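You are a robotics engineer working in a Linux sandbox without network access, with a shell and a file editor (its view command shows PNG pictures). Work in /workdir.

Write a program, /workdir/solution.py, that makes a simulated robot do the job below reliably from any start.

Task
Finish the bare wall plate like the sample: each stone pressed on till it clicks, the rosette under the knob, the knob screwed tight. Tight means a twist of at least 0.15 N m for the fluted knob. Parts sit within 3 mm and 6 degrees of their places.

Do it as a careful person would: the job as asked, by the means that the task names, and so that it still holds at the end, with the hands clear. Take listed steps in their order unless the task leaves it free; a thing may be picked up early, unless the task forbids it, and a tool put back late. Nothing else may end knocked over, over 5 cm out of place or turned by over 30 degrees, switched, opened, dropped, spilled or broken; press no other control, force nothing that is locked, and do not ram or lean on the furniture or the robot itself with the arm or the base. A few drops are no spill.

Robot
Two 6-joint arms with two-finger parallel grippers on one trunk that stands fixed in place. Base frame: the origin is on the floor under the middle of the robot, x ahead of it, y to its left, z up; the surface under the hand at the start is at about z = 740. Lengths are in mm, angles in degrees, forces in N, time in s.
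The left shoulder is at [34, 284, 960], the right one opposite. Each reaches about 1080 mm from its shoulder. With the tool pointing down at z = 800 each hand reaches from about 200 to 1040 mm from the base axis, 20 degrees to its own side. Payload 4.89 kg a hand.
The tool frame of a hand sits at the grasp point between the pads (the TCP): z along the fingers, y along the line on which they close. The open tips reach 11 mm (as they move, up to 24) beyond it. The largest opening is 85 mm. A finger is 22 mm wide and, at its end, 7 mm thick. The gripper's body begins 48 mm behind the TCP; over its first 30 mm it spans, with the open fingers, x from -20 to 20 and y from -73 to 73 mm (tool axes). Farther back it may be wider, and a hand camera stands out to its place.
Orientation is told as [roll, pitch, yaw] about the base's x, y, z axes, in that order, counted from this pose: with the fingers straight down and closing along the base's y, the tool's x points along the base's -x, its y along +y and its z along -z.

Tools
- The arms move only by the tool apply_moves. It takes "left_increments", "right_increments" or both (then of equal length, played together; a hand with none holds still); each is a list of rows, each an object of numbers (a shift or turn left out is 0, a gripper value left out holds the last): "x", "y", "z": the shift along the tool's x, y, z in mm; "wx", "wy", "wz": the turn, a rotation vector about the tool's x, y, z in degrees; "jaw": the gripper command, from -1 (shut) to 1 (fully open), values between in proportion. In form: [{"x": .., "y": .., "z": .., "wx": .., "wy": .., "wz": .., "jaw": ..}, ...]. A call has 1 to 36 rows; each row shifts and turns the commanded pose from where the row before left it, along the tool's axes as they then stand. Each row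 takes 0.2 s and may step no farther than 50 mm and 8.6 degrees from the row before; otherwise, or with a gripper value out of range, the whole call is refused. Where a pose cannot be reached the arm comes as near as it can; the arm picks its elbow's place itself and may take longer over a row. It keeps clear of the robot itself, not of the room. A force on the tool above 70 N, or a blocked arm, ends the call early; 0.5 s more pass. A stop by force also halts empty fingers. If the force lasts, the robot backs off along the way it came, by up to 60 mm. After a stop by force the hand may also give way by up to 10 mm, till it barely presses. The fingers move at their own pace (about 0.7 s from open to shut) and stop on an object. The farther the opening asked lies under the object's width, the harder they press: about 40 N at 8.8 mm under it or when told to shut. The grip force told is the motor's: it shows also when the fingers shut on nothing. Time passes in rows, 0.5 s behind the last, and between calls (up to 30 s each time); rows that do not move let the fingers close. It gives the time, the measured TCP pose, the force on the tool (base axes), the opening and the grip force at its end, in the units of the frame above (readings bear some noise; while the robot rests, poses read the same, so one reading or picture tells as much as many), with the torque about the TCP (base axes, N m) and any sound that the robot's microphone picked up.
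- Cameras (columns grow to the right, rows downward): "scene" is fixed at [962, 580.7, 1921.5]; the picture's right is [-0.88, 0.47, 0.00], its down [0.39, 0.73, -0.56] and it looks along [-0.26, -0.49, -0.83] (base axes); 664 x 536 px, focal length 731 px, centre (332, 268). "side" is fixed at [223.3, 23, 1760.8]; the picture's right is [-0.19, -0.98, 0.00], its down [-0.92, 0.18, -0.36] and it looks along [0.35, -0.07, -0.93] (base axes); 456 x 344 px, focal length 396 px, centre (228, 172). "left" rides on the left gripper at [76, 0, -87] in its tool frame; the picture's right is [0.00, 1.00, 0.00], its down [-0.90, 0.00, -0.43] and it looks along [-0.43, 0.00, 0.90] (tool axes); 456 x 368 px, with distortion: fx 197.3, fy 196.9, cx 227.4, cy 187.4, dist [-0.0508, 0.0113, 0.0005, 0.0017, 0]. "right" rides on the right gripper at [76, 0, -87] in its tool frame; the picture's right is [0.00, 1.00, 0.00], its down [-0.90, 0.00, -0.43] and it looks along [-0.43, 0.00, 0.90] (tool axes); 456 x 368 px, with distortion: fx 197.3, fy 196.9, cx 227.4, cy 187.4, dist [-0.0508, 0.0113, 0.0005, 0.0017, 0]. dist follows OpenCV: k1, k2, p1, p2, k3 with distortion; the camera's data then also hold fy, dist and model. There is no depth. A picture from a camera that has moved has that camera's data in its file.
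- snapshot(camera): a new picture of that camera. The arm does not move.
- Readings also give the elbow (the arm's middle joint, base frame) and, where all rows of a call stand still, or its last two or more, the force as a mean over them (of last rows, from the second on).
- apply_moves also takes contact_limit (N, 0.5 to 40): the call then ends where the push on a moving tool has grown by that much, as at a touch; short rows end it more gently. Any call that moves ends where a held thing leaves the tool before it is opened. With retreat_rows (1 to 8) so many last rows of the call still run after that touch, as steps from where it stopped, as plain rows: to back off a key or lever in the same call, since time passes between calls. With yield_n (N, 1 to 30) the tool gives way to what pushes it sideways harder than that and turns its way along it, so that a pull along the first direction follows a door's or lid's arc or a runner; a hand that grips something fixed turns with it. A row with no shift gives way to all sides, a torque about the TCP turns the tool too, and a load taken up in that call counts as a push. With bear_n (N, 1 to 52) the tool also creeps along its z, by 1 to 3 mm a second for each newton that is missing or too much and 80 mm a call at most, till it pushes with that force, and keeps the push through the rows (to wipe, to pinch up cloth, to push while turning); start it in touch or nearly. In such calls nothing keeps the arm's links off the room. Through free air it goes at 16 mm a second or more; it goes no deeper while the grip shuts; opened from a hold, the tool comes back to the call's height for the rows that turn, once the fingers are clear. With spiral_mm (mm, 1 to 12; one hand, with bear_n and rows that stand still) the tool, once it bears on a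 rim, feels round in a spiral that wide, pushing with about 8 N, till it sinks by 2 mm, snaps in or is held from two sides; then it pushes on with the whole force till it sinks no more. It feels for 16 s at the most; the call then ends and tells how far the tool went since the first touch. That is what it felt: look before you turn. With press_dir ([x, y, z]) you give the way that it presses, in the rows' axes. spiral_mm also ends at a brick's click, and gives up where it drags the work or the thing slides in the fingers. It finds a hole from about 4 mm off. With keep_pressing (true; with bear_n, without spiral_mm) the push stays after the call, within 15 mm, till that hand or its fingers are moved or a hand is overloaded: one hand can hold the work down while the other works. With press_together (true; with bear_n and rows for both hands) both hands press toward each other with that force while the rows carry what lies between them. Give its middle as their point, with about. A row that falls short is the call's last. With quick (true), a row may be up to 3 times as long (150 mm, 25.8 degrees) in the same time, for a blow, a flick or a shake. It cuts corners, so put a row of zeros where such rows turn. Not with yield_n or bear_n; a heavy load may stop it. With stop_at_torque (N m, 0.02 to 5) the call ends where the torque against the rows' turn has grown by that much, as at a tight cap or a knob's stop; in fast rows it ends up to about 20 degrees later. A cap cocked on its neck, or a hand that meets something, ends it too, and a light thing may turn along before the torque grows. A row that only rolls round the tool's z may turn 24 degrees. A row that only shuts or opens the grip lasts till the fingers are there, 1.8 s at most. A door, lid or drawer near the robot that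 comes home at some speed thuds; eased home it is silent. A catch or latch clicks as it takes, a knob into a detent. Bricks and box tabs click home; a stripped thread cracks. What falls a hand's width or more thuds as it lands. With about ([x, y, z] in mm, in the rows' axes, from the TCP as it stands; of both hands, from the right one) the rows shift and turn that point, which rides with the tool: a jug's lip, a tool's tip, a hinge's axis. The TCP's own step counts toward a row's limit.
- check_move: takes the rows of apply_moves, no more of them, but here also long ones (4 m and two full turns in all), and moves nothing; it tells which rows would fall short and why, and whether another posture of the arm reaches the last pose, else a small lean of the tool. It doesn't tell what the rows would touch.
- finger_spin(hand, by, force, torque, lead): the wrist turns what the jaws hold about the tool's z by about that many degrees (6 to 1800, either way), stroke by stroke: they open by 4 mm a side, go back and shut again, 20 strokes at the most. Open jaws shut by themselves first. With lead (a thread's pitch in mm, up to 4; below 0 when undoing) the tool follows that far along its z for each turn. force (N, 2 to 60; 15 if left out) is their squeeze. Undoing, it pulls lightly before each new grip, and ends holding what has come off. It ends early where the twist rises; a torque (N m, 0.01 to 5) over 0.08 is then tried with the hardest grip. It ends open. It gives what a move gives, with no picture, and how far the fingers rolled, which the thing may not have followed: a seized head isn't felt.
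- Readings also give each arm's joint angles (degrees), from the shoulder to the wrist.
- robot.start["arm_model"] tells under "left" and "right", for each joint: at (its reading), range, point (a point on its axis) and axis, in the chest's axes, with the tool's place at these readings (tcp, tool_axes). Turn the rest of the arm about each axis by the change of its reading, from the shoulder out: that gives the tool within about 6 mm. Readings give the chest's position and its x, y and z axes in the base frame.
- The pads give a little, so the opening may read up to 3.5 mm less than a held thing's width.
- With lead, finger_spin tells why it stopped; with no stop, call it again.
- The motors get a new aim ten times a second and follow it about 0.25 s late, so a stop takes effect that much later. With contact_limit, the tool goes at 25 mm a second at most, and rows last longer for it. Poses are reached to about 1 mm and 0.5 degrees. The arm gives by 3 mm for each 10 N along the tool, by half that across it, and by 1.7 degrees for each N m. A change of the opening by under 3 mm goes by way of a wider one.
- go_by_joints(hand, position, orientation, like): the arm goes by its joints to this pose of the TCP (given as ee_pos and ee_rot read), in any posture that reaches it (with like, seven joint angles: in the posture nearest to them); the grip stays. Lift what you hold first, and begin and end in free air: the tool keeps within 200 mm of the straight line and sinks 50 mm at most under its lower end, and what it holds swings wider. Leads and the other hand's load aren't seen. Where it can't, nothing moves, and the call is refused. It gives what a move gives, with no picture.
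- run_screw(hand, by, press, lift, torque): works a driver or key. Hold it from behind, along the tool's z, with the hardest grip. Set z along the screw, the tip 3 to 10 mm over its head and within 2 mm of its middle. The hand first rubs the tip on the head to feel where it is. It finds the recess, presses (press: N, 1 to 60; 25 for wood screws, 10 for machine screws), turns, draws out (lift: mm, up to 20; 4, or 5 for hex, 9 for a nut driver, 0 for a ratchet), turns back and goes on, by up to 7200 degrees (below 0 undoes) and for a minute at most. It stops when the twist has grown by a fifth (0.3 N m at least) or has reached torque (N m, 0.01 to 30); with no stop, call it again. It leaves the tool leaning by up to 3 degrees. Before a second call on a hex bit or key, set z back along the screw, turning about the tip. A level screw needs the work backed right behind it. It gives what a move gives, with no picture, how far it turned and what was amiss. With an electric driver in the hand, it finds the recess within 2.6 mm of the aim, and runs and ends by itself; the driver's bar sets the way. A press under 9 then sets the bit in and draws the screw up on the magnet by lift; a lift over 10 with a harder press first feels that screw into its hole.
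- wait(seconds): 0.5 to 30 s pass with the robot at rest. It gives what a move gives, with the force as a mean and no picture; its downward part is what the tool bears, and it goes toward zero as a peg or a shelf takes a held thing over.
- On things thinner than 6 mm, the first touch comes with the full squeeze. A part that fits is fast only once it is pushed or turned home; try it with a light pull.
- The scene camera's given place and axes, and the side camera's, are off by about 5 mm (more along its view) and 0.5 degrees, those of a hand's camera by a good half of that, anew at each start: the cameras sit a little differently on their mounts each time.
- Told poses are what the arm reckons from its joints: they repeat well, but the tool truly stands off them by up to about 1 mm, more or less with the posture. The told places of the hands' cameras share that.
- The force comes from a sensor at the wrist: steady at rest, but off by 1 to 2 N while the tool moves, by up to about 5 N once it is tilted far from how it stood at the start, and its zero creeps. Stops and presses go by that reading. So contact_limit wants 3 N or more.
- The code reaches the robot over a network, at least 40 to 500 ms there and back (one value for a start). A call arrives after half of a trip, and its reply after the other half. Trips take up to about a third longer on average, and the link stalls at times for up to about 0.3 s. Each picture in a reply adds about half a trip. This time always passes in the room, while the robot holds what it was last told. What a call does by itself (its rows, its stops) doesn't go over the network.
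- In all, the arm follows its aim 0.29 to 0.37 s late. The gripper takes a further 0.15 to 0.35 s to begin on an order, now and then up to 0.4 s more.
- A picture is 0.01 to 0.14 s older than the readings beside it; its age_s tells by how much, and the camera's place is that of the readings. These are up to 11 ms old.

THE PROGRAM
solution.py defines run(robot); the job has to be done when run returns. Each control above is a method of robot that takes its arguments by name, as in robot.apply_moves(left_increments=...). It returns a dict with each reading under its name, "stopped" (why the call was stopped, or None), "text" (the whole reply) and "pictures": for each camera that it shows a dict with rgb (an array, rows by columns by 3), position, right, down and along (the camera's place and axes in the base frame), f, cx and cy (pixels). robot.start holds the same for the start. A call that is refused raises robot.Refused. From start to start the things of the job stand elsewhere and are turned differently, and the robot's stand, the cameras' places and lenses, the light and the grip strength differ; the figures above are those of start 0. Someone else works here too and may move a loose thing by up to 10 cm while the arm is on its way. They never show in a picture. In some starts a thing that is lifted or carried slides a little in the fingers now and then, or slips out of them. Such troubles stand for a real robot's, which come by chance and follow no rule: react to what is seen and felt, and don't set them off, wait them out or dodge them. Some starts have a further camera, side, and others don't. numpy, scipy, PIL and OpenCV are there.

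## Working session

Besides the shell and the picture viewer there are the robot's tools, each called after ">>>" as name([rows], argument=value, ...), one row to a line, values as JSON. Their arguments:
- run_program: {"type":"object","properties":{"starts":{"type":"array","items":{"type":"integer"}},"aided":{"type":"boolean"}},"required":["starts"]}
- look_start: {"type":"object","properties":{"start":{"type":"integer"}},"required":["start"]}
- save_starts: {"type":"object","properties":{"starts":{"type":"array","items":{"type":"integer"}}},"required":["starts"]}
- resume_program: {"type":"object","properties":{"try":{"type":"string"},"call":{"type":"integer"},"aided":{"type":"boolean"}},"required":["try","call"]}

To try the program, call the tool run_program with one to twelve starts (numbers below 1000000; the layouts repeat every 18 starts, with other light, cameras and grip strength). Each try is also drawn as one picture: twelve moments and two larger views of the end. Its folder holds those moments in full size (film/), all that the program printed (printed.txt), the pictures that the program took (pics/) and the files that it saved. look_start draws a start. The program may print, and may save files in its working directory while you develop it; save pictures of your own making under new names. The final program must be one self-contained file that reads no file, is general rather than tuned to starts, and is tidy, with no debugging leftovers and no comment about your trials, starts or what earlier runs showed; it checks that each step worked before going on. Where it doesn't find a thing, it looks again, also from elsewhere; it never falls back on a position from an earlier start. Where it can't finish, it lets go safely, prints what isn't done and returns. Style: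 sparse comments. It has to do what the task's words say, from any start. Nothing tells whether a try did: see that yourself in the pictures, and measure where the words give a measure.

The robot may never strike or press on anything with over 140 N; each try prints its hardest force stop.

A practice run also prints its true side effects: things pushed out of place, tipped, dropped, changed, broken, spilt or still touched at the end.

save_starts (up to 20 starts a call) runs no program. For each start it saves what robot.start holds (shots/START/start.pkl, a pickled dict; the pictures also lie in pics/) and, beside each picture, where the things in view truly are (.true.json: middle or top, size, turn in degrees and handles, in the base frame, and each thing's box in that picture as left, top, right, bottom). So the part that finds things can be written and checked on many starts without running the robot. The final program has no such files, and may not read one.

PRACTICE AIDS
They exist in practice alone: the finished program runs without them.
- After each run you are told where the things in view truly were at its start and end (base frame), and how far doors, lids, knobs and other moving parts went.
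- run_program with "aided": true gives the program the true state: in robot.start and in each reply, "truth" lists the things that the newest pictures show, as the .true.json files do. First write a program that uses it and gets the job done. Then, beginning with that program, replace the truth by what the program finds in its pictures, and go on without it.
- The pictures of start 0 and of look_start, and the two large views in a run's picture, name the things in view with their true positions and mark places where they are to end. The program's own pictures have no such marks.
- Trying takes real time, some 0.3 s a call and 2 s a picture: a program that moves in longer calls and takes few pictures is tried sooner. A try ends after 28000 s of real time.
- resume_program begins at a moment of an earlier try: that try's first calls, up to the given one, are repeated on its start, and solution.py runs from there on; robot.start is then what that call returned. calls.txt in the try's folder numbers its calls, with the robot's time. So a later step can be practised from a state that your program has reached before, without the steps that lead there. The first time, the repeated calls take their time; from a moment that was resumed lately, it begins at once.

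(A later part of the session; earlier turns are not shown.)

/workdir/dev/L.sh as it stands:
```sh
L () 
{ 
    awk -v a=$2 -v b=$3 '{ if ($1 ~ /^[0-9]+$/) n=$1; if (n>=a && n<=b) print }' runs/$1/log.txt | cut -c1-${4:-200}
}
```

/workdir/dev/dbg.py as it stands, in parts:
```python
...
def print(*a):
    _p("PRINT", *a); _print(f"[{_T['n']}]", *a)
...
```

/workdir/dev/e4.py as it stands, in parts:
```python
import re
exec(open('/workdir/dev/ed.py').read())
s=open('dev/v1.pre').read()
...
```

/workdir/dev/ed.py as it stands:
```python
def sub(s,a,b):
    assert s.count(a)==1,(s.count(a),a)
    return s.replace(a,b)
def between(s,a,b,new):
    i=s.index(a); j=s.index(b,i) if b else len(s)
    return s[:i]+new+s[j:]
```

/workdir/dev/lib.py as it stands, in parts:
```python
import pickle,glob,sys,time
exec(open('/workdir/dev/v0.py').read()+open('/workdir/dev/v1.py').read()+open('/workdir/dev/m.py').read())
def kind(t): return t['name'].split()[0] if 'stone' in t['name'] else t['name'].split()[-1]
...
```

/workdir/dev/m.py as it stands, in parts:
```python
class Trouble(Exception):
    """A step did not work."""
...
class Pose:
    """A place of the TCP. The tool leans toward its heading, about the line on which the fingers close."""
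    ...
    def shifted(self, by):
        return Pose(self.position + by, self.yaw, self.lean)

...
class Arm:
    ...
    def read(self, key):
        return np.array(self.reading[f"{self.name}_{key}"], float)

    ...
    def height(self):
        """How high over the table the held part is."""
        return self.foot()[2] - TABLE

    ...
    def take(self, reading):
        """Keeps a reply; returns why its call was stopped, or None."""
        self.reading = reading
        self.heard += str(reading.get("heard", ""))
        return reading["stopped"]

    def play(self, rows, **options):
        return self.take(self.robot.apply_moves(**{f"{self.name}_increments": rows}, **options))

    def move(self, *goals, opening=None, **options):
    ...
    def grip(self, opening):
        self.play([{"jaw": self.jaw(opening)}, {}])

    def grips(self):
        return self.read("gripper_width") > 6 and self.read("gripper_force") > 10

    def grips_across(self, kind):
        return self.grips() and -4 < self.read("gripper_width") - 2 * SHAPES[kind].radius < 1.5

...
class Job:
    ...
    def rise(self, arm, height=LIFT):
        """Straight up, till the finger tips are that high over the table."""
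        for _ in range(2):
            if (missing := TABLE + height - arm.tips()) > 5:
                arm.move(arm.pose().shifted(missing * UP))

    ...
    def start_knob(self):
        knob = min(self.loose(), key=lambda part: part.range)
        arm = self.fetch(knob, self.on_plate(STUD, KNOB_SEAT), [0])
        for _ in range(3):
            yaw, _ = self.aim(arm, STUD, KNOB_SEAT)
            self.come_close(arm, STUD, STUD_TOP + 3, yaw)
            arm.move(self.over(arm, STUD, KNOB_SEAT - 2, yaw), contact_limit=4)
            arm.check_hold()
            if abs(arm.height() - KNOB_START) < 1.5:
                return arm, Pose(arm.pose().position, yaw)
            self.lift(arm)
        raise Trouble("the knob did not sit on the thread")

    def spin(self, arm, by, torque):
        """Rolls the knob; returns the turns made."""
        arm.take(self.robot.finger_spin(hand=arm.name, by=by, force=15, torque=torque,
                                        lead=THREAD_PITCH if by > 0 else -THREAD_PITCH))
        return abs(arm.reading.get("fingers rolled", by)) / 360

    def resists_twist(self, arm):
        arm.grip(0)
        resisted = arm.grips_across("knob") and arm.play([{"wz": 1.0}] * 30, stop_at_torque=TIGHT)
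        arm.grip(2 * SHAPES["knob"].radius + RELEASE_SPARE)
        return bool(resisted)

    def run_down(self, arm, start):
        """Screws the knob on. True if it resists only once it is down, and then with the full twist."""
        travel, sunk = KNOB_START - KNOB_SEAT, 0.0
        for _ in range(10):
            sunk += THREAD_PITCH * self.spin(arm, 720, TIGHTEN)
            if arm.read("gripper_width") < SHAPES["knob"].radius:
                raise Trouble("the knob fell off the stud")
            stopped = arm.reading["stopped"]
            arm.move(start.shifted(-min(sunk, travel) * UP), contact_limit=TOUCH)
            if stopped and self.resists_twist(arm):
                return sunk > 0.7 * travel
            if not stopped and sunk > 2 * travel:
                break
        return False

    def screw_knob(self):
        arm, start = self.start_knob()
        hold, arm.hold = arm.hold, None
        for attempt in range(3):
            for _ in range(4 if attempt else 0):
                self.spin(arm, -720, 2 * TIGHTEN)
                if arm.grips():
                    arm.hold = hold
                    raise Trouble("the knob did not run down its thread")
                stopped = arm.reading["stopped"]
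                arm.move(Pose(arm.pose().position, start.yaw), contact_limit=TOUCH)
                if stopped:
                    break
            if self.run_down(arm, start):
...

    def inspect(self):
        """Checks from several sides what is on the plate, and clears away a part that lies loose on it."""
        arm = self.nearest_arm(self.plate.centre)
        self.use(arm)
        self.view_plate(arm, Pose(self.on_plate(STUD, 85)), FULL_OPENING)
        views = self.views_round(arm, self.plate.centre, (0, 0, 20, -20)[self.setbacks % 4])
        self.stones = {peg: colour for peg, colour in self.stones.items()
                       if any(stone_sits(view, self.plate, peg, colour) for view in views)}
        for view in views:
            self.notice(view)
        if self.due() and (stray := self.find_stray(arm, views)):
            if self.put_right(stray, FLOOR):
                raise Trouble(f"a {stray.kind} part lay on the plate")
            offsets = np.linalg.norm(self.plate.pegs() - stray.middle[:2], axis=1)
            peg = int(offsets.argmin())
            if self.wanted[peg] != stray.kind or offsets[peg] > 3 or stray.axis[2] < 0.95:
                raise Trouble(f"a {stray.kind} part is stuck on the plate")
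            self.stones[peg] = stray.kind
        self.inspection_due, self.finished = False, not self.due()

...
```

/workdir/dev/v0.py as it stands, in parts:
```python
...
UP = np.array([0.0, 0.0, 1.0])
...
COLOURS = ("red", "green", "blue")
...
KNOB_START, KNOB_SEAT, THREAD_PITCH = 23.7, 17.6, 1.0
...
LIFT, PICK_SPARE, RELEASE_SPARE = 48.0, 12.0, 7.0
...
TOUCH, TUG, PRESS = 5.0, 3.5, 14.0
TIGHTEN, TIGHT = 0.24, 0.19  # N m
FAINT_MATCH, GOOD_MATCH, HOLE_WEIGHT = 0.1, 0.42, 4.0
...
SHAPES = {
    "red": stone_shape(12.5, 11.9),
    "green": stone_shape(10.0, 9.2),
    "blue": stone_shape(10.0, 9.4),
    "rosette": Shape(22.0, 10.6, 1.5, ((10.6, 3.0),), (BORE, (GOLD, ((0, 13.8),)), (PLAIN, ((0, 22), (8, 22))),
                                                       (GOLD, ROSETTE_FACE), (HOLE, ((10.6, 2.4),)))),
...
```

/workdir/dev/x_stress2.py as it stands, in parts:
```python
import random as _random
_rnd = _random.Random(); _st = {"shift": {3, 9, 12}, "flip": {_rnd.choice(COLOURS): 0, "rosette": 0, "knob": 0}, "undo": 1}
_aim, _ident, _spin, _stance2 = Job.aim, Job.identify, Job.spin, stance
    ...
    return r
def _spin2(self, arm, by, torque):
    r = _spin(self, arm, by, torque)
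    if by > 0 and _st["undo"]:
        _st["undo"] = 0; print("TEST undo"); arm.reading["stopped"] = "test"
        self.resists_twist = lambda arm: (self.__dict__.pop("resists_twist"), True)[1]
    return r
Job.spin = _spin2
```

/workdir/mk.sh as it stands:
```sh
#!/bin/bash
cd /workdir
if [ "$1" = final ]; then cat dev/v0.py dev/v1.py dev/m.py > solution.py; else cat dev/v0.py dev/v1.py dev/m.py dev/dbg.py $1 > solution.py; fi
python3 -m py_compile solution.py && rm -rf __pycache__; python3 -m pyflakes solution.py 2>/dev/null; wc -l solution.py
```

>>> resume_program(try="018_start110", call=264, aided=true)

```text
start 110: the program ran to its end; ended at 718 s after 47 calls; force stops 0; side effects: none; picture: runs/019_start110/film.png
truly, at the start (base frame, mm): bare wall plate middle [653.0, -120.0, 753.0], turned 135.0 degrees; enamel rosette middle [897.0, -10.0, 745.0], turned 166.0 degrees; fluted knob middle [748.0, -403.0, 755.0], turned -31.0 degrees; green stone middle [747.0, 131.0, 749.0], turned -170.0 degrees; green stone middle [872.0, -222.0, 749.0], turned -41.0 degrees; green stone middle [679.0, 179.0, 749.0], turned -179.0 degrees; green stone middle [924.0, -193.0, 749.0], turned -154.0 degrees; red stone middle [609.0, 105.0, 749.0], turned 36.0 degrees; blue stone middle [823.0, 247.0, 749.0], turned 168.0 degrees; red stone middle [559.0, -378.0, 749.0], turned -174.0 degrees; blue stone middle [859.0, 87.0, 749.0], turned 23.0 degrees; red stone middle [819.0, 165.0, 749.0], turned 52.0 degrees; blue stone middle [919.0, -303.0, 749.0], turned -128.0 degrees; red stone middle [979.0, -300.0, 749.0], turned 35.0 degrees; blue stone middle [571.0, -332.0, 749.0], turned 44.0 degrees
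truly, at the end (base frame, mm): bare wall plate middle [652.0, -120.0, 753.0], turned 135.0 degrees; enamel rosette middle [652.0, -119.0, 752.0], turned 157.0 degrees; fluted knob middle [652.0, -120.0, 772.0], turned -52.0 degrees; green stone middle [620.0, -88.0, 756.0], turned -167.0 degrees; green stone middle [684.0, -88.0, 756.0], turned -45.0 degrees; green stone middle [621.0, -152.0, 756.0], turned -167.0 degrees; green stone middle [684.0, -151.0, 756.0], turned -153.0 degrees; red stone middle [593.0, -61.0, 756.0], turned -6.0 degrees; blue stone middle [652.0, -37.0, 756.0], turned 76.0 degrees; red stone middle [594.0, -178.0, 756.0], turned -147.0 degrees; blue stone middle [653.0, -203.0, 756.0], turned -69.0 degrees; red stone middle [711.0, -61.0, 756.0], turned 102.0 degrees; blue stone middle [735.0, -119.0, 756.0], turned -131.0 degrees; red stone middle [711.0, -178.0, 756.0], turned -11.0 degrees; blue stone middle [569.0, -120.0, 756.0], turned 44.0 degrees
grip 20.8 -0.03 [('bare w', 135.0), ('fluted', -55.0)]
1 6 [0.16, 0.14, 0.11, 0.15, 0.14, 0.12, 0.15] -18.3 [('bare w', 135.0), ('fluted', -56.0)]
1 13 [0.13, 0.11, 0.14, 0.1, 0.12, 0.14, 0.13] -23.2 [('bare w', 135.0), ('fluted', -57.0)]
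-1 6 [-0.1, -0.15, -0.14, -0.13, -0.11, -0.08, -0.11] -18.5 [('bare w', 135.0), ('fluted', -56.0)]
-1 13 [-0.1, -0.12, -0.13, -0.1, -0.12, -0.08, -0.08] -13.8 [('bare w', 135.0), ('fluted', -54.0)]
-1 20 [-0.09, -0.1, -0.11, -0.09, -0.12, -0.11, -0.11] -8.7 [('bare w', 135.0), ('fluted', -53.0)]
-1 23 [-0.06, -0.11, -0.14] -6.9 [('bare w', 135.0), ('fluted', -53.0)]
```

```bash
cd /workdir; . dev/L.sh; L 018_start106 258 265 170; cat > solution.py <<'E'
def run(robot):
    def yaw():
        t = robot.snapshot(camera="left").get("truth", [])
        return [x["yaw"] for x in t if x["name"] == "fluted knob"][0]
    print("open", yaw())
    r = robot.apply_moves(left_increments=[{"jaw": -1}, {}, {}])
    print("grip", r["left_gripper_force"], r["left_torque"][2], yaw())
    for step, n, limit in ((-2, 22, 9), (1.5, 45, 0.3)):
        out = []
        for k in range(n):
            r = robot.apply_moves(left_increments=[{"wz": step}, {}])
            out.append((r["left_ee_rot"][2], yaw(), r["left_torque"][2]))
            if r["left_torque"][2] > limit: break
        print(step, " ".join("%.1f/%.0f/%.2f" % o for o in out))
    robot.apply_moves(left_increments=[{"jaw": -0.2}, {}, {}])
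    print("open", yaw())
E
```

```text
258 582.5 l screw_knob/run_down/spin [683.7, 105.0, 788.6] [0.5, -0.5, 3.2] F [-0.3, 0.2, -0.6] Tz 0.0 w 35.2 0.1  {'fingers rolled': 720.0, 'strokes': 6}
259 583.5 l screw_knob/run_down [682.6, 105.2, 789.5] [-0.2, 0.1, 3.2] F [0.3, 0.1, -0.8] Tz 0.01 w 35.2 0.0  
260 596.7 l screw_knob/run_down/spin [682.7, 105.5, 789.6] [-0.1, 0.1, -15.2] F [-0.2, 0.0, -0.7] Tz -0.01 w 35.2 0.1 the twist at the wrist rose to the torque asked for 
261 598.1 l screw_knob/run_down [682.7, 105.5, 789.5] [-0.1, 0.1, 3.4] F [0.0, 0.2, -1.0] Tz -0.01 w 35.2 0.1  
262 599.7 l run_down/resists_twist/grip [682.7, 105.2, 789.6] [-0.1, 0.1, 3.4] F [-0.4, -0.4, 0.3] Tz 0.02 w 23.5 43.6  
263 600.9 l screw_knob/run_down/resists_twist [682.7, 105.3, 789.6] [-0.1, 0.1, 2.3] F [0.2, 0.2, -0.6] Tz -0.29 w 23.5 43.9 STOP 3 (left hand): the torque grew by the am
264 602.7 l run_down/resists_twist/grip [682.7, 105.3, 789.6] [-0.1, 0.1, 3.0] F [0.0, 0.6, -0.7] Tz -0.01 w 31.2 0.0  
265 603.8 l screw_knob/rise [682.5, 105.3, 831.9] [-0.1, 0.1, 3.0] F [0.1, 0.3, -0.5] Tz -0.01 w 31.2 0.0  
```

>>> resume_program(try="018_start106", call=264, aided=true)

```text
start 106: the program ran to its end; ended at 689 s after 113 calls; force stops 0; side effects: none; picture: runs/020_start106/film.png
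truly, at the start (base frame, mm): bare wall plate middle [683.0, 104.0, 753.0], turned 92.0 degrees; enamel rosette middle [692.0, 356.0, 745.0], turned -84.0 degrees; fluted knob middle [606.0, -144.0, 755.0], turned 31.0 degrees; green stone middle [471.0, 172.0, 749.0], turned 146.0 degrees; green stone middle [846.0, 7.0, 749.0], turned 21.0 degrees; green stone middle [891.0, 295.0, 749.0], turned 59.0 degrees; green stone middle [725.0, -84.0, 749.0], turned 106.0 degrees; red stone middle [806.0, 364.0, 749.0], turned -109.0 degrees; blue stone middle [792.0, 310.0, 749.0], turned -153.0 degrees; red stone middle [619.0, -62.0, 749.0], turned -165.0 degrees; blue stone middle [569.0, 338.0, 749.0], turned -45.0 degrees; red stone middle [564.0, 422.0, 749.0], turned -165.0 degrees; blue stone middle [748.0, -208.0, 749.0], turned -16.0 degrees; red stone middle [839.0, -64.0, 749.0], turned 70.0 degrees; blue stone middle [599.0, -231.0, 749.0], turned 150.0 degrees
truly, at the end (base frame, mm): bare wall plate middle [683.0, 105.0, 753.0], turned 90.0 degrees; enamel rosette middle [683.0, 105.0, 752.0], turned -46.0 degrees; fluted knob middle [683.0, 105.0, 772.0], turned 11.0 degrees; green stone middle [638.0, 105.0, 756.0], turned 140.0 degrees; green stone middle [683.0, 150.0, 756.0], turned 17.0 degrees; green stone middle [728.0, 105.0, 756.0], turned 96.0 degrees; green stone middle [684.0, 60.0, 756.0], turned 107.0 degrees; red stone middle [766.0, 105.0, 756.0], turned -113.0 degrees; blue stone middle [742.0, 164.0, 756.0], turned -105.0 degrees; red stone middle [683.0, 188.0, 756.0], turned 110.0 degrees; blue stone middle [625.0, 164.0, 756.0], turned -91.0 degrees; red stone middle [600.0, 105.0, 756.0], turned -165.0 degrees; blue stone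 middle [742.0, 47.0, 756.0], turned -58.0 degrees; red stone middle [684.0, 22.0, 756.0], turned 155.0 degrees; blue stone middle [625.0, 47.0, 756.0], turned -156.0 degrees
open 11.0
grip 43.7 -0.01 11.0
-2 4.6/13/-0.22 6.7/15/-0.09 8.6/17/-0.17 10.7/19/-0.17 12.8/21/-0.12 14.8/23/-0.12 16.7/24/-0.10 18.8/27/-0.10 20.8/29/-0.09 23.0/31/-0.09 25.0/33/-0.07 26.9/35/-0.07 28.9/37/-0.07 30.9/39/-0.05 33.1/41/-0.03 35.2/43/-0.01 37.1/45/-0.02 39.0/47/-0.03 41.0/49/-0.03 42.9/51/-0.04 45.1/53/-0.03 47.1/55/-0.04
1.5 45.6/53/0.01 44.1/52/0.01 42.7/50/0.01 41.2/49/0.01 39.7/47/0.00 38.1/46/0.00 36.5/44/0.01 35.1/43/0.03 33.6/41/0.01 32.2/40/0.02 30.6/38/0.03 29.1/37/0.04 27.7/35/0.05 26.2/34/0.07 24.8/33/0.05 23.1/31/0.07 21.7/29/0.07 20.2/28/0.09 18.9/27/0.11 17.2/25/0.13 15.8/24/0.10 14.3/22/0.14 13.0/21/0.12 11.2/19/0.17 9.9/18/0.18 8.6/17/0.12 7.1/15/0.24 5.4/14/0.26 4.2/14/0.24 2.3/13/0.23 1.1/12/0.22 -0.5/11/0.31
open 11.0
```

```bash
cd /workdir; cat > solution.py <<'E'
def run(robot):
    def yaw():
        t = robot.snapshot(camera="right").get("truth", [])
        return [x["yaw"] for x in t if x["name"] == "fluted knob"][0]
    y0 = yaw()
    r = robot.apply_moves(right_increments=[{}, {}, {}])
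    print("open", y0, r["right_torque"][2])
    r = robot.apply_moves(right_increments=[{"jaw": -1}, {}, {}])
    print("grip", r["right_gripper_force"], r["right_torque"][2], yaw())
    out = []
    for k in range(25):
        r = robot.apply_moves(right_increments=[{"wz": -4}, {}])
        out.append((r["right_ee_rot"][2], yaw() - y0, r["right_torque"][2]))
        if out[-1][1] > 42: break
    print(" ".join("%.1f/%.0f/%.2f" % o for o in out)); out = []
    for k in range(45):
        r = robot.apply_moves(right_increments=[{"wz": 1.5}, {}])
        out.append((r["right_ee_rot"][2], yaw() - y0, r["right_torque"][2]))
    print(" ".join("%.1f/%.0f/%.2f" % o for o in out))
    robot.apply_moves(right_increments=[{"jaw": -0.2}, {}, {}])
    print("open", yaw() - y0)
E
. dev/L.sh; L 018_start108 261 261 150; L 018_start107 284 284 150
```

```text
261 673.1 r run_down/resists_twist/grip [645.4, -45.8, 788.3] [-0.1, 0.2, -12.2] F [0.1, 0.5, 0.9] Tz -0.01 w 30.7 0.0  
284 639.0 r run_down/resists_twist/grip [788.3, 16.3, 789.2] [-0.1, 0.3, -7.7] F [0.2, -0.4, -0.5] Tz -0.01 w 30.9 0.0  
```

>>> resume_program(try="018_start110", call=264, aided=true)

```text
start 110: the program ran to its end; ended at 769 s after 132 calls; force stops 0; side effects: none; picture: runs/021_start110/film.png
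truly, at the start (base frame, mm): bare wall plate middle [653.0, -120.0, 753.0], turned 135.0 degrees; enamel rosette middle [897.0, -10.0, 745.0], turned 166.0 degrees; fluted knob middle [748.0, -403.0, 755.0], turned -31.0 degrees; green stone middle [747.0, 131.0, 749.0], turned -170.0 degrees; green stone middle [872.0, -222.0, 749.0], turned -41.0 degrees; green stone middle [679.0, 179.0, 749.0], turned -179.0 degrees; green stone middle [924.0, -193.0, 749.0], turned -154.0 degrees; red stone middle [609.0, 105.0, 749.0], turned 36.0 degrees; blue stone middle [823.0, 247.0, 749.0], turned 168.0 degrees; red stone middle [559.0, -378.0, 749.0], turned -174.0 degrees; blue stone middle [859.0, 87.0, 749.0], turned 23.0 degrees; red stone middle [819.0, 165.0, 749.0], turned 52.0 degrees; blue stone middle [919.0, -303.0, 749.0], turned -128.0 degrees; red stone middle [979.0, -300.0, 749.0], turned 35.0 degrees; blue stone middle [571.0, -332.0, 749.0], turned 44.0 degrees
truly, at the end (base frame, mm): bare wall plate middle [652.0, -119.0, 753.0], turned 135.0 degrees; enamel rosette middle [652.0, -119.0, 752.0], turned 157.0 degrees; fluted knob middle [652.0, -119.0, 772.0], turned -53.0 degrees; green stone middle [620.0, -88.0, 756.0], turned -167.0 degrees; green stone middle [684.0, -88.0, 756.0], turned -45.0 degrees; green stone middle [621.0, -151.0, 756.0], turned -167.0 degrees; green stone middle [684.0, -151.0, 756.0], turned -153.0 degrees; red stone middle [593.0, -61.0, 756.0], turned -6.0 degrees; blue stone middle [652.0, -36.0, 756.0], turned 75.0 degrees; red stone middle [594.0, -178.0, 756.0], turned -148.0 degrees; blue stone middle [652.0, -202.0, 756.0], turned -69.0 degrees; red stone middle [711.0, -61.0, 756.0], turned 102.0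 degrees; blue stone middle [735.0, -119.0, 756.0], turned -131.0 degrees; red stone middle [711.0, -178.0, 756.0], turned -11.0 degrees; blue stone middle [569.0, -120.0, 756.0], turned 44.0 degrees
open -55.0 0.0
grip 20.0 -0.07 -55.0
-9.8/1/-0.16 -6.0/1/-0.15 -1.7/1/-0.18 2.4/2/-0.14 6.2/2/-0.12 10.2/2/-0.16 14.2/2/-0.17 18.1/6/-0.14 22.2/10/-0.10 26.4/14/-0.09 30.4/18/-0.06 34.5/22/-0.05 38.4/26/-0.04 42.3/30/-0.03 46.4/34/-0.02 50.5/38/-0.04 54.5/42/-0.03 58.3/46/-0.02
57.1/45/0.02 55.4/43/0.02 53.9/41/0.00 52.3/40/0.01 50.9/39/0.01 49.5/37/0.02 47.9/36/0.03 46.5/34/0.02 44.9/33/-0.01 43.4/31/0.01 41.9/30/0.00 40.4/28/0.01 38.8/27/0.02 37.4/25/0.02 35.9/24/0.03 34.4/22/0.03 33.1/21/0.05 31.6/20/0.04 30.2/18/0.06 28.7/17/0.05 27.3/15/0.05 25.8/14/0.06 24.2/13/0.11 22.8/12/0.10 21.4/11/0.11 19.8/11/0.12 18.2/10/0.11 16.8/9/0.11 15.3/8/0.15 13.9/7/0.13 12.1/6/0.15 10.7/5/0.13 9.4/5/0.14 8.0/4/0.18 6.5/4/0.16 5.0/3/0.17 3.3/3/0.15 1.9/3/0.13 0.3/2/0.10 -1.2/2/0.12 -2.7/2/0.10 -4.3/2/0.10 -5.7/2/0.12 -7.1/2/0.11 -8.6/2/0.13
open 2.0
```

>>> resume_program(try="018_start108", call=261, aided=true)

```text
start 108: the program ran to its end; ended at 829 s after 146 calls; force stops 0; side effects: none; picture: runs/022_start108/film.png
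truly, at the start (base frame, mm): bare wall plate middle [647.0, -46.0, 753.0], turned -90.0 degrees; enamel rosette middle [559.0, 147.0, 745.0], turned -144.0 degrees; fluted knob middle [629.0, -347.0, 755.0], turned 160.0 degrees; green stone middle [701.0, 283.0, 749.0], turned 126.0 degrees; green stone middle [777.0, -254.0, 749.0], turned 159.0 degrees; green stone middle [737.0, 112.0, 749.0], turned 178.0 degrees; green stone middle [541.0, -260.0, 749.0], turned 90.0 degrees; red stone middle [760.0, 153.0, 749.0], turned 175.0 degrees; blue stone middle [889.0, 201.0, 749.0], turned -112.0 degrees; red stone middle [442.0, -253.0, 749.0], turned 46.0 degrees; blue stone middle [811.0, -95.0, 749.0], turned -100.0 degrees; red stone middle [518.0, 231.0, 749.0], turned 147.0 degrees; blue stone middle [453.0, 21.0, 749.0], turned 67.0 degrees; red stone middle [638.0, -260.0, 749.0], turned -170.0 degrees; blue stone middle [745.0, -383.0, 749.0], turned -118.0 degrees
truly, at the end (base frame, mm): bare wall plate middle [646.0, -46.0, 753.0], turned -90.0 degrees; enamel rosette middle [646.0, -47.0, 752.0], turned 179.0 degrees; fluted knob middle [646.0, -46.0, 773.0], turned 171.0 degrees; green stone middle [601.0, -46.0, 756.0], turned 120.0 degrees; green stone middle [691.0, -46.0, 756.0], turned 165.0 degrees; green stone middle [646.0, -1.0, 756.0], turned 168.0 degrees; green stone middle [646.0, -91.0, 756.0], turned 84.0 degrees; red stone middle [729.0, -46.0, 756.0], turned 175.0 degrees; blue stone middle [704.0, 13.0, 756.0], turned -65.0 degrees; red stone middle [563.0, -46.0, 756.0], turned 45.0 degrees; blue stone middle [704.0, -105.0, 756.0], turned -143.0 degrees; red stone middle [645.0, 37.0, 756.0], turned 54.0 degrees; blue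 stone middle [587.0, -105.0, 756.0], turned 112.0 degrees; red stone middle [646.0, -129.0, 756.0], turned -79.0 degrees; blue stone middle [587.0, 13.0, 756.0], turned -164.0 degrees
open 145.0 -0.02
grip 20.7 -0.06 145.0
-8.3/1/-0.12 -4.3/1/-0.17 -0.3/5/-0.11 3.9/9/-0.11 7.8/13/-0.10 11.7/17/-0.07 15.8/21/-0.05 20.2/25/-0.02 23.8/29/-0.03 27.9/33/-0.04 31.8/-323/-0.03 35.7/-319/-0.04 39.7/-315/-0.04 43.8/-311/-0.03 48.0/-307/-0.03 51.9/-303/-0.03 56.0/-299/-0.04 59.7/-295/-0.03 63.9/-291/-0.03 67.8/-287/-0.03 71.7/-283/-0.03 75.7/-279/-0.03 80.0/-275/-0.03 83.9/-271/-0.04 87.8/-267/-0.03
86.3/-269/0.00 84.8/-270/0.00 83.4/-272/0.01 81.8/-273/0.00 80.3/-275/0.01 78.8/-276/0.00 77.4/-278/0.00 75.9/-279/0.00 74.4/-281/0.00 72.9/-282/0.00 71.5/-284/-0.01 70.0/-285/0.00 68.5/-287/0.01 67.0/-288/0.00 65.6/-289/0.01 64.1/-291/-0.01 62.6/-292/0.00 61.0/-294/-0.01 59.4/-296/-0.01 57.9/-297/0.00 56.5/-299/0.00 55.0/-300/-0.01 53.5/-301/0.00 52.0/-303/-0.01 50.4/-305/0.00 48.8/-306/-0.01 47.4/-308/-0.01 45.9/-309/0.00 44.4/-311/-0.01 42.9/-312/-0.02 41.4/-313/0.00 39.8/-315/-0.01 38.3/-317/0.00 37.1/-318/-0.01 35.5/-319/-0.01 33.9/-321/-0.01 32.4/-322/-0.01 31.0/-324/-0.01 29.5/35/0.00 28.0/33/0.00 26.5/32/-0.01 25.0/30/0.00 23.5/29/0.00 22.1/27/-0.01 20.5/26/-0.01
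open 26.0
```

```bash
cd /workdir; cat > solution.py <<'E'
def run(robot):
    def yaw():
        t = robot.snapshot(camera="right").get("truth", [])
        return [x["yaw"] for x in t if x["name"] == "fluted knob"][0]
    y0 = yaw()
    robot.apply_moves(right_increments=[{"wz": -6}] * 6)
    for step, n in ((1, 36), (1, 36), (3, 20), (3, 20), (8, 8), (8, 8), (20, 3), (20, 3)):
        robot.apply_moves(right_increments=[{"jaw": -1}, {}, {}])
        r = robot.apply_moves(right_increments=[{"wz": step}] * n, stop_at_torque=0.3)
        a = r["right_torque"][2], r["stopped"] and r["stopped"][:20], r["right_ee_rot"][2]
        robot.apply_moves(right_increments=[{"jaw": -0.27}, {}])
        print(step, n, a, yaw() - y0)
        back = 24 - r["right_ee_rot"][2]
        robot.apply_moves(right_increments=[{"wz": -back / 4}] * 4)
E
```

```text
(no output)
```

>>> resume_program(try="018_start108", call=261, aided=true)

```text
start 108: the program ran to its end; ended at 775 s after 42 calls; force stops 0; side effects: none; picture: runs/023_start108/film.png
truly, at the start (base frame, mm): bare wall plate middle [647.0, -46.0, 753.0], turned -90.0 degrees; enamel rosette middle [559.0, 147.0, 745.0], turned -144.0 degrees; fluted knob middle [629.0, -347.0, 755.0], turned 160.0 degrees; green stone middle [701.0, 283.0, 749.0], turned 126.0 degrees; green stone middle [777.0, -254.0, 749.0], turned 159.0 degrees; green stone middle [737.0, 112.0, 749.0], turned 178.0 degrees; green stone middle [541.0, -260.0, 749.0], turned 90.0 degrees; red stone middle [760.0, 153.0, 749.0], turned 175.0 degrees; blue stone middle [889.0, 201.0, 749.0], turned -112.0 degrees; red stone middle [442.0, -253.0, 749.0], turned 46.0 degrees; blue stone middle [811.0, -95.0, 749.0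], turned -100.0 degrees; red stone middle [518.0, 231.0, 749.0], turned 147.0 degrees; blue stone middle [453.0, 21.0, 749.0], turned 67.0 degrees; red stone middle [638.0, -260.0, 749.0], turned -170.0 degrees; blue stone middle [745.0, -383.0, 749.0], turned -118.0 degrees
truly, at the end (base frame, mm): bare wall plate middle [646.0, -46.0, 753.0], turned -90.0 degrees; enamel rosette middle [646.0, -47.0, 752.0], turned 179.0 degrees; fluted knob middle [646.0, -46.0, 772.0], turned 139.0 degrees; green stone middle [601.0, -46.0, 756.0], turned 120.0 degrees; green stone middle [691.0, -46.0, 756.0], turned 165.0 degrees; green stone middle [646.0, -1.0, 756.0], turned 167.0 degrees; green stone middle [645.0, -91.0, 756.0], turned 84.0 degrees; red stone middle [729.0, -46.0, 756.0], turned 175.0 degrees; blue stone middle [704.0, 13.0, 756.0], turned -65.0 degrees; red stone middle [563.0, -46.0, 756.0], turned 45.0 degrees; blue stone middle [704.0, -105.0, 756.0], turned -143.0 degrees; red stone middle [646.0, 37.0, 756.0], turned 54.0 degrees; blue stone middle [587.0, -105.0, 756.0], turned 112.0 degrees; red stone middle [645.0, -129.0, 756.0], turned -79.0 degrees; blue stone middle [587.0, 13.0, 756.0], turned -164.0 degrees
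1 36 (0.15, None, -11.7) -2.0
1 36 (0.15, None, -12.0) -3.0
3 20 (0.15, None, -35.8) -4.0
3 20 (0.14, None, -36.1) -5.0
8 8 (0.11, None, -40.2) -5.0
8 8 (0.13, None, -39.8) -6.0
20 3 (0.16, None, -36.1) -6.0
20 3 (0.17, None, -35.9) -6.0
```

```bash
cd /workdir; cat > /tmp/e.py <<'E'
exec(open('/workdir/dev/ed.py').read())
s=open('/workdir/dev/m.py').read()
s=between(s,"    def spin(self, arm, by, torque):","    def inspect(self):",
'''    def spin(self, arm, by, torque):
        """Rolls the knob. Returns how far that takes it along the thread, and whether it was stopped."""
        stopped = arm.take(self.robot.finger_spin(hand=arm.name, by=by, force=15, torque=torque,
                                                  lead=THREAD_PITCH if by > 0 else -THREAD_PITCH))
        if arm.read("gripper_width") < SHAPES["knob"].radius:
            raise Trouble("the knob fell off the stud")
        return THREAD_PITCH * abs(arm.reading.get("fingers rolled", by)) / 360, bool(stopped)

    def withstands(self, arm, pose, torque):
        """One slow stroke from that pose with the hardest grip. True if it ends at that torque."""
        arm.move(pose, contact_limit=TOUCH)
        arm.grip(0)
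        stopped = arm.grips_across("knob") and arm.play([{"wz": 1.5}] * 36, stop_at_torque=torque)
        arm.grip(2 * SHAPES["knob"].radius + RELEASE_SPARE)
        return bool(stopped)

    def run_down(self, arm, start):
        """Screws the knob on and tightens it. False if it jams on the way or finds no hold."""
        travel, sunk, down, resists, pose = KNOB_START - KNOB_SEAT, 0.0, False, False, start
        for _ in range(10):
            arm.move(pose, contact_limit=TOUCH)
            step, stopped = self.spin(arm, 720, TIGHTEN)
            sunk += step
            pose = start.shifted(-min(sunk, travel) * UP)
            down = down or (stopped and sunk > 0.7 * travel)
            resists = stopped and self.withstands(arm, pose, TIGHT)
            if resists or (not down and sunk > 2 * travel):
                break
        for _ in range(3 * down):  # weak fingers slip, but draw it a little tighter with each stroke
            if self.withstands(arm, pose, TIGHTEN):
                break
        self.knob_tight = down and resists
        return down

    def back_off(self, arm, yaw):
        """Undoes the knob. True if it has come off and is held."""
        for _ in range(4):
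            arm.move(Pose(arm.pose().position, yaw), contact_limit=TOUCH)
            if self.spin(arm, -720, 2 * TIGHTEN)[1] or arm.grips():
                break
        return arm.grips()

    def screw_knob(self):
        arm, start = self.start_knob()
        hold, arm.hold = arm.hold, None
        for tries_left in (2, 1, 0):
            if self.run_down(arm, start) or not tries_left:
                break
            if self.back_off(arm, start.yaw):
                arm.hold = hold
                raise Trouble("the knob did not run down its thread")
        self.knob_on = True
        self.rise(arm, LIFT + 20)

''')
s=sub(s,"if abs(arm.height() - KNOB_START) < 1.5:","if abs(arm.height() - KNOB_START) < 1.2:")
open('/workdir/dev/m.py','w').write(s)
s=open('/workdir/dev/v0.py').read()
s=sub(s,"TIGHTEN, TIGHT = 0.24, 0.19","TIGHTEN, TIGHT = 0.25, 0.19")
open('/workdir/dev/v0.py','w').write(s)
s=open('/workdir/dev/x_stress2.py').read()
s=between(s,"def _spin2(",None,'''def _spin2(self, arm, by, torque):
    r = _spin(self, arm, by, torque)
    if by > 0 and _st["undo"]:
        _st["undo"] = 0; print("TEST undo"); r = (r[0], True)
        self.withstands = lambda *a: (self.__dict__.pop("withstands"), True)[1]
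    return r
Job.spin = _spin2
''')
s=sub(s,'"shift": {3, 9, 12}, "flip": {_rnd.choice(COLOURS): 0, "rosette": 0, "knob": 0}','"shift": {12}, "flip": {"rosette": 0}')
open('/workdir/dev/x_stress2.py','w').write(s)
E
python3 /tmp/e.py; ./mk.sh dev/x_stress2.py
```

```text
1683 solution.py
```

>>> run_program(starts=[20,27,108,110,106,35], aided=true)

```text
start 20: the program ran to its end; ended at 1189 s after 490 calls; force stops 0; side effects: none; picture: runs/024_start20/film.png
truly, at the start (base frame, mm): bare wall plate middle [653.0, -120.0, 753.0], turned 135.0 degrees; enamel rosette middle [897.0, -10.0, 745.0], turned 166.0 degrees; fluted knob middle [748.0, -403.0, 755.0], turned -31.0 degrees; green stone middle [747.0, 131.0, 749.0], turned -170.0 degrees; green stone middle [872.0, -222.0, 749.0], turned -41.0 degrees; green stone middle [679.0, 179.0, 749.0], turned -179.0 degrees; green stone middle [924.0, -193.0, 749.0], turned -154.0 degrees; red stone middle [609.0, 105.0, 749.0], turned 36.0 degrees; blue stone middle [823.0, 247.0, 749.0], turned 168.0 degrees; red stone middle [559.0, -378.0, 749.0], turned -174.0 degrees; blue stone middle [859.0, 87.0, 749.0], turned 23.0 degrees; red stone middle [819.0, 165.0, 749.0], turned 52.0 degrees; blue stone middle [919.0, -303.0, 749.0], turned -128.0 degrees; red stone middle [979.0, -300.0, 749.0], turned 35.0 degrees; blue stone middle [571.0, -332.0, 749.0], turned 44.0 degrees
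truly, at the end (base frame, mm): bare wall plate middle [652.0, -120.0, 753.0], turned 135.0 degrees; enamel rosette middle [652.0, -120.0, 752.0], turned 157.0 degrees; fluted knob middle [652.0, -120.0, 772.0], turned -56.0 degrees; green stone middle [620.0, -152.0, 756.0], turned -161.0 degrees; green stone middle [684.0, -88.0, 756.0], turned -42.0 degrees; green stone middle [620.0, -88.0, 756.0], turned -178.0 degrees; green stone middle [684.0, -152.0, 756.0], turned -153.0 degrees; red stone middle [711.0, -61.0, 756.0], turned 81.0 degrees; blue stone middle [652.0, -37.0, 756.0], turned 75.0 degrees; red stone middle [593.0, -179.0, 756.0], turned -147.0 degrees; blue stone middle [652.0, -203.0, 756.0], turned -69.0 degrees; red stone middle [594.0, -61.0, 756.0], turned 39.0 degrees; blue stone middle [735.0, -120.0, 756.0], turned -129.0 degrees; red stone middle [711.0, -179.0, 756.0], turned -12.0 degrees; blue stone middle [569.0, -120.0, 756.0], turned 43.0 degrees
[164] Setback: the red part is no longer where it was seen.
[256] Setback: a rosette part had fallen over.
[288] Setback: a rosette part had fallen over.
[302] TEST flipped rosette 180
[318] Setback: a rosette part had fallen over.
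[348] Setback: a rosette part had fallen over.
[366] TEST plate belief shifted [-87.  46.] -12
[388] Setback: the knob part is no longer where it was seen.
[421] TEST undo
[425] Setback: the knob did not run down its thread.
[490] The plate is finished.
calls 490 real 1518

start 27: the program ran to its end; ended at 990 s after 421 calls; force stops 0; side effects: none; picture: runs/024_start27/film.png
truly, at the start (base frame, mm): bare wall plate middle [704.0, 3.0, 753.0], turned -87.0 degrees; enamel rosette middle [637.0, 265.0, 745.0], turned 63.0 degrees; fluted knob middle [536.0, -120.0, 755.0], turned -156.0 degrees; green stone middle [579.0, 327.0, 749.0], turned -46.0 degrees; green stone middle [805.0, -210.0, 749.0], turned 36.0 degrees; green stone middle [565.0, 248.0, 749.0], turned 94.0 degrees; green stone middle [866.0, -145.0, 749.0], turned 113.0 degrees; red stone middle [762.0, 253.0, 749.0], turned -45.0 degrees; blue stone middle [882.0, 230.0, 749.0], turned -83.0 degrees; red stone middle [446.0, 64.0, 749.0], turned -77.0 degrees; blue stone middle [503.0, 6.0, 749.0], turned -79.0 degrees; red stone middle [568.0, 186.0, 749.0], turned 154.0 degrees; blue stone middle [606.0, -271.0, 749.0], turned -36.0 degrees; red stone middle [684.0, -223.0, 749.0], turned 52.0 degrees; blue stone middle [511.0, -179.0, 749.0], turned -96.0 degrees
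truly, at the end (base frame, mm): bare wall plate middle [720.0, 89.0, 753.0], turned -87.0 degrees; enamel rosette middle [719.0, 88.0, 752.0], turned 25.0 degrees; fluted knob middle [720.0, 89.0, 772.0], turned -175.0 degrees; green stone middle [675.0, 87.0, 756.0], turned -43.0 degrees; green stone middle [722.0, 44.0, 756.0], turned 33.0 degrees; green stone middle [718.0, 134.0, 756.0], turned 88.0 degrees; green stone middle [765.0, 91.0, 756.0], turned 70.0 degrees; red stone middle [803.0, 92.0, 756.0], turned -40.0 degrees; blue stone middle [781.0, 33.0, 756.0], turned -61.0 degrees; red stone middle [637.0, 85.0, 756.0], turned -80.0 degrees; blue stone middle [659.0, 145.0, 756.0], turned -118.0 degrees; red stone middle [716.0, 172.0, 756.0], turned 68.0 degrees; blue stone middle [664.0, 27.0, 756.0], turned 6.0 degrees; red stone middle [724.0, 6.0, 756.0], turned 141.0 degrees; blue stone middle [776.0, 150.0, 756.0], turned -50.0 degrees
[239] Setback: the rosette part left the fingers.
[266] Setback: the rosette part left the fingers.
[293] Setback: the rosette part left the fingers.
[315] TEST flipped rosette 0
[319] TEST plate belief shifted [-65.  19.] 10
[349] TEST undo
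[355] Setback: the knob did not run down its thread.
[421] The plate is finished.
calls 421 real 1442

start 108: the program ran to its end; ended at 1792 s after 500 calls; force stops 0; side effects: none; picture: runs/024_start108/film.png
truly, at the start (base frame, mm): bare wall plate middle [647.0, -46.0, 753.0], turned -90.0 degrees; enamel rosette middle [559.0, 147.0, 745.0], turned -144.0 degrees; fluted knob middle [629.0, -347.0, 755.0], turned 160.0 degrees; green stone middle [701.0, 283.0, 749.0], turned 126.0 degrees; green stone middle [777.0, -254.0, 749.0], turned 159.0 degrees; green stone middle [737.0, 112.0, 749.0], turned 178.0 degrees; green stone middle [541.0, -260.0, 749.0], turned 90.0 degrees; red stone middle [760.0, 153.0, 749.0], turned 175.0 degrees; blue stone middle [889.0, 201.0, 749.0], turned -112.0 degrees; red stone middle [442.0, -253.0, 749.0], turned 46.0 degrees; blue stone middle [811.0, -95.0, 749.0], turned -100.0 degrees; red stone middle [518.0, 231.0, 749.0], turned 147.0 degrees; blue stone middle [453.0, 21.0, 749.0], turned 67.0 degrees; red stone middle [638.0, -260.0, 749.0], turned -170.0 degrees; blue stone middle [745.0, -383.0, 749.0], turned -118.0 degrees
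truly, at the end (base frame, mm): bare wall plate middle [645.0, -46.0, 753.0], turned -91.0 degrees; enamel rosette middle [645.0, -47.0, 752.0], turned -159.0 degrees; fluted knob middle [645.0, -46.0, 772.0], turned 37.0 degrees; green stone middle [600.0, -46.0, 756.0], turned 120.0 degrees; green stone middle [690.0, -47.0, 756.0], turned 164.0 degrees; green stone middle [646.0, -1.0, 756.0], turned 167.0 degrees; green stone middle [645.0, -91.0, 756.0], turned 84.0 degrees; red stone middle [728.0, -47.0, 756.0], turned 176.0 degrees; blue stone middle [705.0, 12.0, 756.0], turned -65.0 degrees; red stone middle [562.0, -45.0, 756.0], turned 44.0 degrees; blue stone middle [703.0, -105.0, 756.0], turned -143.0 degrees; red stone middle [646.0, 37.0, 756.0], turned 53.0 degrees; blue stone middle [586.0, -104.0, 756.0], turned 110.0 degrees; red stone middle [644.0, -129.0, 756.0], turned -81.0 degrees; blue stone middle [587.0, 13.0, 756.0], turned -164.0 degrees
[228] Setback: the rosette part left the fingers.
[258] Setback: a rosette part had fallen over.
[288] Setback: a rosette part had fallen over.
[302] TEST flipped rosette 180
[318] Setback: a rosette part had fallen over.
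[348] Setback: a rosette part had fallen over.
[366] TEST plate belief shifted [-54.  33.] 13
[386] Setback: the knob part is no longer where it was seen.
[419] TEST undo
[500] Not done: tightening the knob.
calls 500 real 2273

start 110: the program ran to its end; ended at 1217 s after 479 calls; force stops 0; side effects: none; picture: runs/024_start110/film.png
truly, at the start (base frame, mm): bare wall plate middle [653.0, -120.0, 753.0], turned 135.0 degrees; enamel rosette middle [897.0, -10.0, 745.0], turned 166.0 degrees; fluted knob middle [748.0, -403.0, 755.0], turned -31.0 degrees; green stone middle [747.0, 131.0, 749.0], turned -170.0 degrees; green stone middle [872.0, -222.0, 749.0], turned -41.0 degrees; green stone middle [679.0, 179.0, 749.0], turned -179.0 degrees; green stone middle [924.0, -193.0, 749.0], turned -154.0 degrees; red stone middle [609.0, 105.0, 749.0], turned 36.0 degrees; blue stone middle [823.0, 247.0, 749.0], turned 168.0 degrees; red stone middle [559.0, -378.0, 749.0], turned -174.0 degrees; blue stone middle [859.0, 87.0, 749.0], turned 23.0 degrees; red stone middle [819.0, 165.0, 749.0], turned 52.0 degrees; blue stone middle [919.0, -303.0, 749.0], turned -128.0 degrees; red stone middle [979.0, -300.0, 749.0], turned 35.0 degrees; blue stone middle [571.0, -332.0, 749.0], turned 44.0 degrees
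truly, at the end (base frame, mm): bare wall plate middle [652.0, -119.0, 753.0], turned 135.0 degrees; enamel rosette middle [652.0, -119.0, 752.0], turned -134.0 degrees; fluted knob middle [652.0, -119.0, 772.0], turned -59.0 degrees; green stone middle [620.0, -151.0, 756.0], turned -157.0 degrees; green stone middle [684.0, -87.0, 756.0], turned -45.0 degrees; green stone middle [620.0, -87.0, 756.0], turned -177.0 degrees; green stone middle [684.0, -151.0, 756.0], turned -152.0 degrees; red stone middle [593.0, -60.0, 756.0], turned -6.0 degrees; blue stone middle [652.0, -36.0, 756.0], turned 75.0 degrees; red stone middle [593.0, -177.0, 756.0], turned -147.0 degrees; blue stone middle [652.0, -202.0, 756.0], turned -71.0 degrees; red stone middle [710.0, -60.0, 756.0], turned 102.0 degrees; blue stone middle [735.0, -119.0, 756.0], turned -132.0 degrees; red stone middle [711.0, -177.0, 756.0], turned -12.0 degrees; blue stone middle [569.0, -119.0, 756.0], turned 44.0 degrees
[232] Setback: a rosette part had fallen over.
[271] Setback: a rosette part had fallen over.
[285] TEST flipped rosette 180
[301] Setback: a rosette part had fallen over.
[331] Setback: a rosette part had fallen over.
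[349] TEST plate belief shifted [-36.  76.] 5
[369] Setback: the knob part is no longer where it was seen.
[402] TEST undo
[406] Setback: the knob did not run down its thread.
[479] The plate is finished.
calls 479 real 1599

start 106: the program ran to its end; ended at 1129 s after 437 calls; force stops 0; side effects: none; picture: runs/024_start106/film.png
truly, at the start (base frame, mm): bare wall plate middle [683.0, 104.0, 753.0], turned 92.0 degrees; enamel rosette middle [692.0, 356.0, 745.0], turned -84.0 degrees; fluted knob middle [606.0, -144.0, 755.0], turned 31.0 degrees; green stone middle [471.0, 172.0, 749.0], turned 146.0 degrees; green stone middle [846.0, 7.0, 749.0], turned 21.0 degrees; green stone middle [891.0, 295.0, 749.0], turned 59.0 degrees; green stone middle [725.0, -84.0, 749.0], turned 106.0 degrees; red stone middle [806.0, 364.0, 749.0], turned -109.0 degrees; blue stone middle [792.0, 310.0, 749.0], turned -153.0 degrees; red stone middle [619.0, -62.0, 749.0], turned -165.0 degrees; blue stone middle [569.0, 338.0, 749.0], turned -45.0 degrees; red stone middle [564.0, 422.0, 749.0], turned -165.0 degrees; blue stone middle [748.0, -208.0, 749.0], turned -16.0 degrees; red stone middle [839.0, -64.0, 749.0], turned 70.0 degrees; blue stone middle [599.0, -231.0, 749.0], turned 150.0 degrees
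truly, at the end (base frame, mm): bare wall plate middle [683.0, 103.0, 753.0], turned 92.0 degrees; enamel rosette middle [683.0, 103.0, 752.0], turned -67.0 degrees; fluted knob middle [683.0, 103.0, 772.0], turned 7.0 degrees; green stone middle [638.0, 102.0, 756.0], turned 148.0 degrees; green stone middle [682.0, 148.0, 756.0], turned 17.0 degrees; green stone middle [728.0, 105.0, 756.0], turned -17.0 degrees; green stone middle [685.0, 58.0, 756.0], turned 109.0 degrees; red stone middle [766.0, 106.0, 756.0], turned -113.0 degrees; blue stone middle [740.0, 164.0, 756.0], turned -105.0 degrees; red stone middle [681.0, 186.0, 756.0], turned 109.0 degrees; blue stone middle [623.0, 160.0, 756.0], turned -84.0 degrees; red stone middle [600.0, 101.0, 756.0], turned -165.0 degrees; blue stone middle [744.0, 46.0, 756.0], turned -59.0 degrees; red stone middle [686.0, 20.0, 756.0], turned -27.0 degrees; blue stone middle [626.0, 43.0, 756.0], turned -164.0 degrees
[55] Setback: the fingers did not get hold of the red part.
[248] Setback: the fingers did not get hold of the rosette part.
[277] Setback: the fingers did not get hold of the rosette part.
[307] Setback: the rosette part left the fingers.
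[329] TEST flipped rosette 0
[333] TEST plate belief shifted [-57.  35.] 22
[365] TEST undo
[371] Setback: the knob did not run down its thread.
[437] The plate is finished.
calls 437 real 1553

start 35: the program ran to its end; ended at 1229 s after 488 calls; force stops 0; side effects: none; picture: runs/024_start35/film.png
truly, at the start (base frame, mm): bare wall plate middle [790.0, 16.0, 753.0], turned -85.0 degrees; enamel rosette middle [932.0, 316.0, 745.0], turned 104.0 degrees; fluted knob middle [743.0, -337.0, 755.0], turned 3.0 degrees; green stone middle [596.0, 96.0, 749.0], turned 70.0 degrees; green stone middle [967.0, -151.0, 749.0], turned -166.0 degrees; green stone middle [864.0, 324.0, 749.0], turned 7.0 degrees; green stone middle [684.0, -204.0, 749.0], turned -72.0 degrees; red stone middle [559.0, 186.0, 749.0], turned -25.0 degrees; blue stone middle [955.0, 96.0, 749.0], turned 109.0 degrees; red stone middle [913.0, -203.0, 749.0], turned -111.0 degrees; blue stone middle [967.0, -44.0, 749.0], turned 151.0 degrees; red stone middle [792.0, 185.0, 749.0], turned 67.0 degrees; blue stone middle [911.0, -156.0, 749.0], turned 48.0 degrees; red stone middle [741.0, -196.0, 749.0], turned 51.0 degrees; blue stone middle [862.0, -175.0, 749.0], turned 78.0 degrees
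truly, at the end (base frame, mm): bare wall plate middle [789.0, 16.0, 753.0], turned -85.0 degrees; enamel rosette middle [788.0, 15.0, 752.0], turned 72.0 degrees; fluted knob middle [789.0, 16.0, 772.0], turned -166.0 degrees; green stone middle [785.0, 61.0, 756.0], turned 77.0 degrees; green stone middle [833.0, 20.0, 756.0], turned -167.0 degrees; green stone middle [744.0, 12.0, 756.0], turned 7.0 degrees; green stone middle [792.0, -29.0, 756.0], turned -74.0 degrees; red stone middle [871.0, 23.0, 756.0], turned -19.0 degrees; blue stone middle [842.0, 79.0, 756.0], turned 157.0 degrees; red stone middle [796.0, -67.0, 756.0], turned 20.0 degrees; blue stone middle [852.0, -38.0, 756.0], turned 108.0 degrees; red stone middle [782.0, 99.0, 756.0], turned -11.0 degrees; blue stone middle [725.0, 69.0, 756.0], turned 6.0 degrees; red stone middle [706.0, 9.0, 756.0], turned 50.0 degrees; blue stone middle [735.0, -48.0, 756.0], turned 127.0 degrees
[152] Setback: the green part is no longer where it was seen.
[258] Setback: a rosette part had fallen over.
[290] Setback: a rosette part had fallen over.
[320] Setback: a rosette part had fallen over.
[351] Setback: a rosette part had fallen over.
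[373] TEST flipped rosette 0
[377] TEST plate belief shifted [-55.   5.] 16
[408] TEST undo
[414] Setback: the knob did not run down its thread.
[488] The plate is finished.
calls 488 real 1662
```

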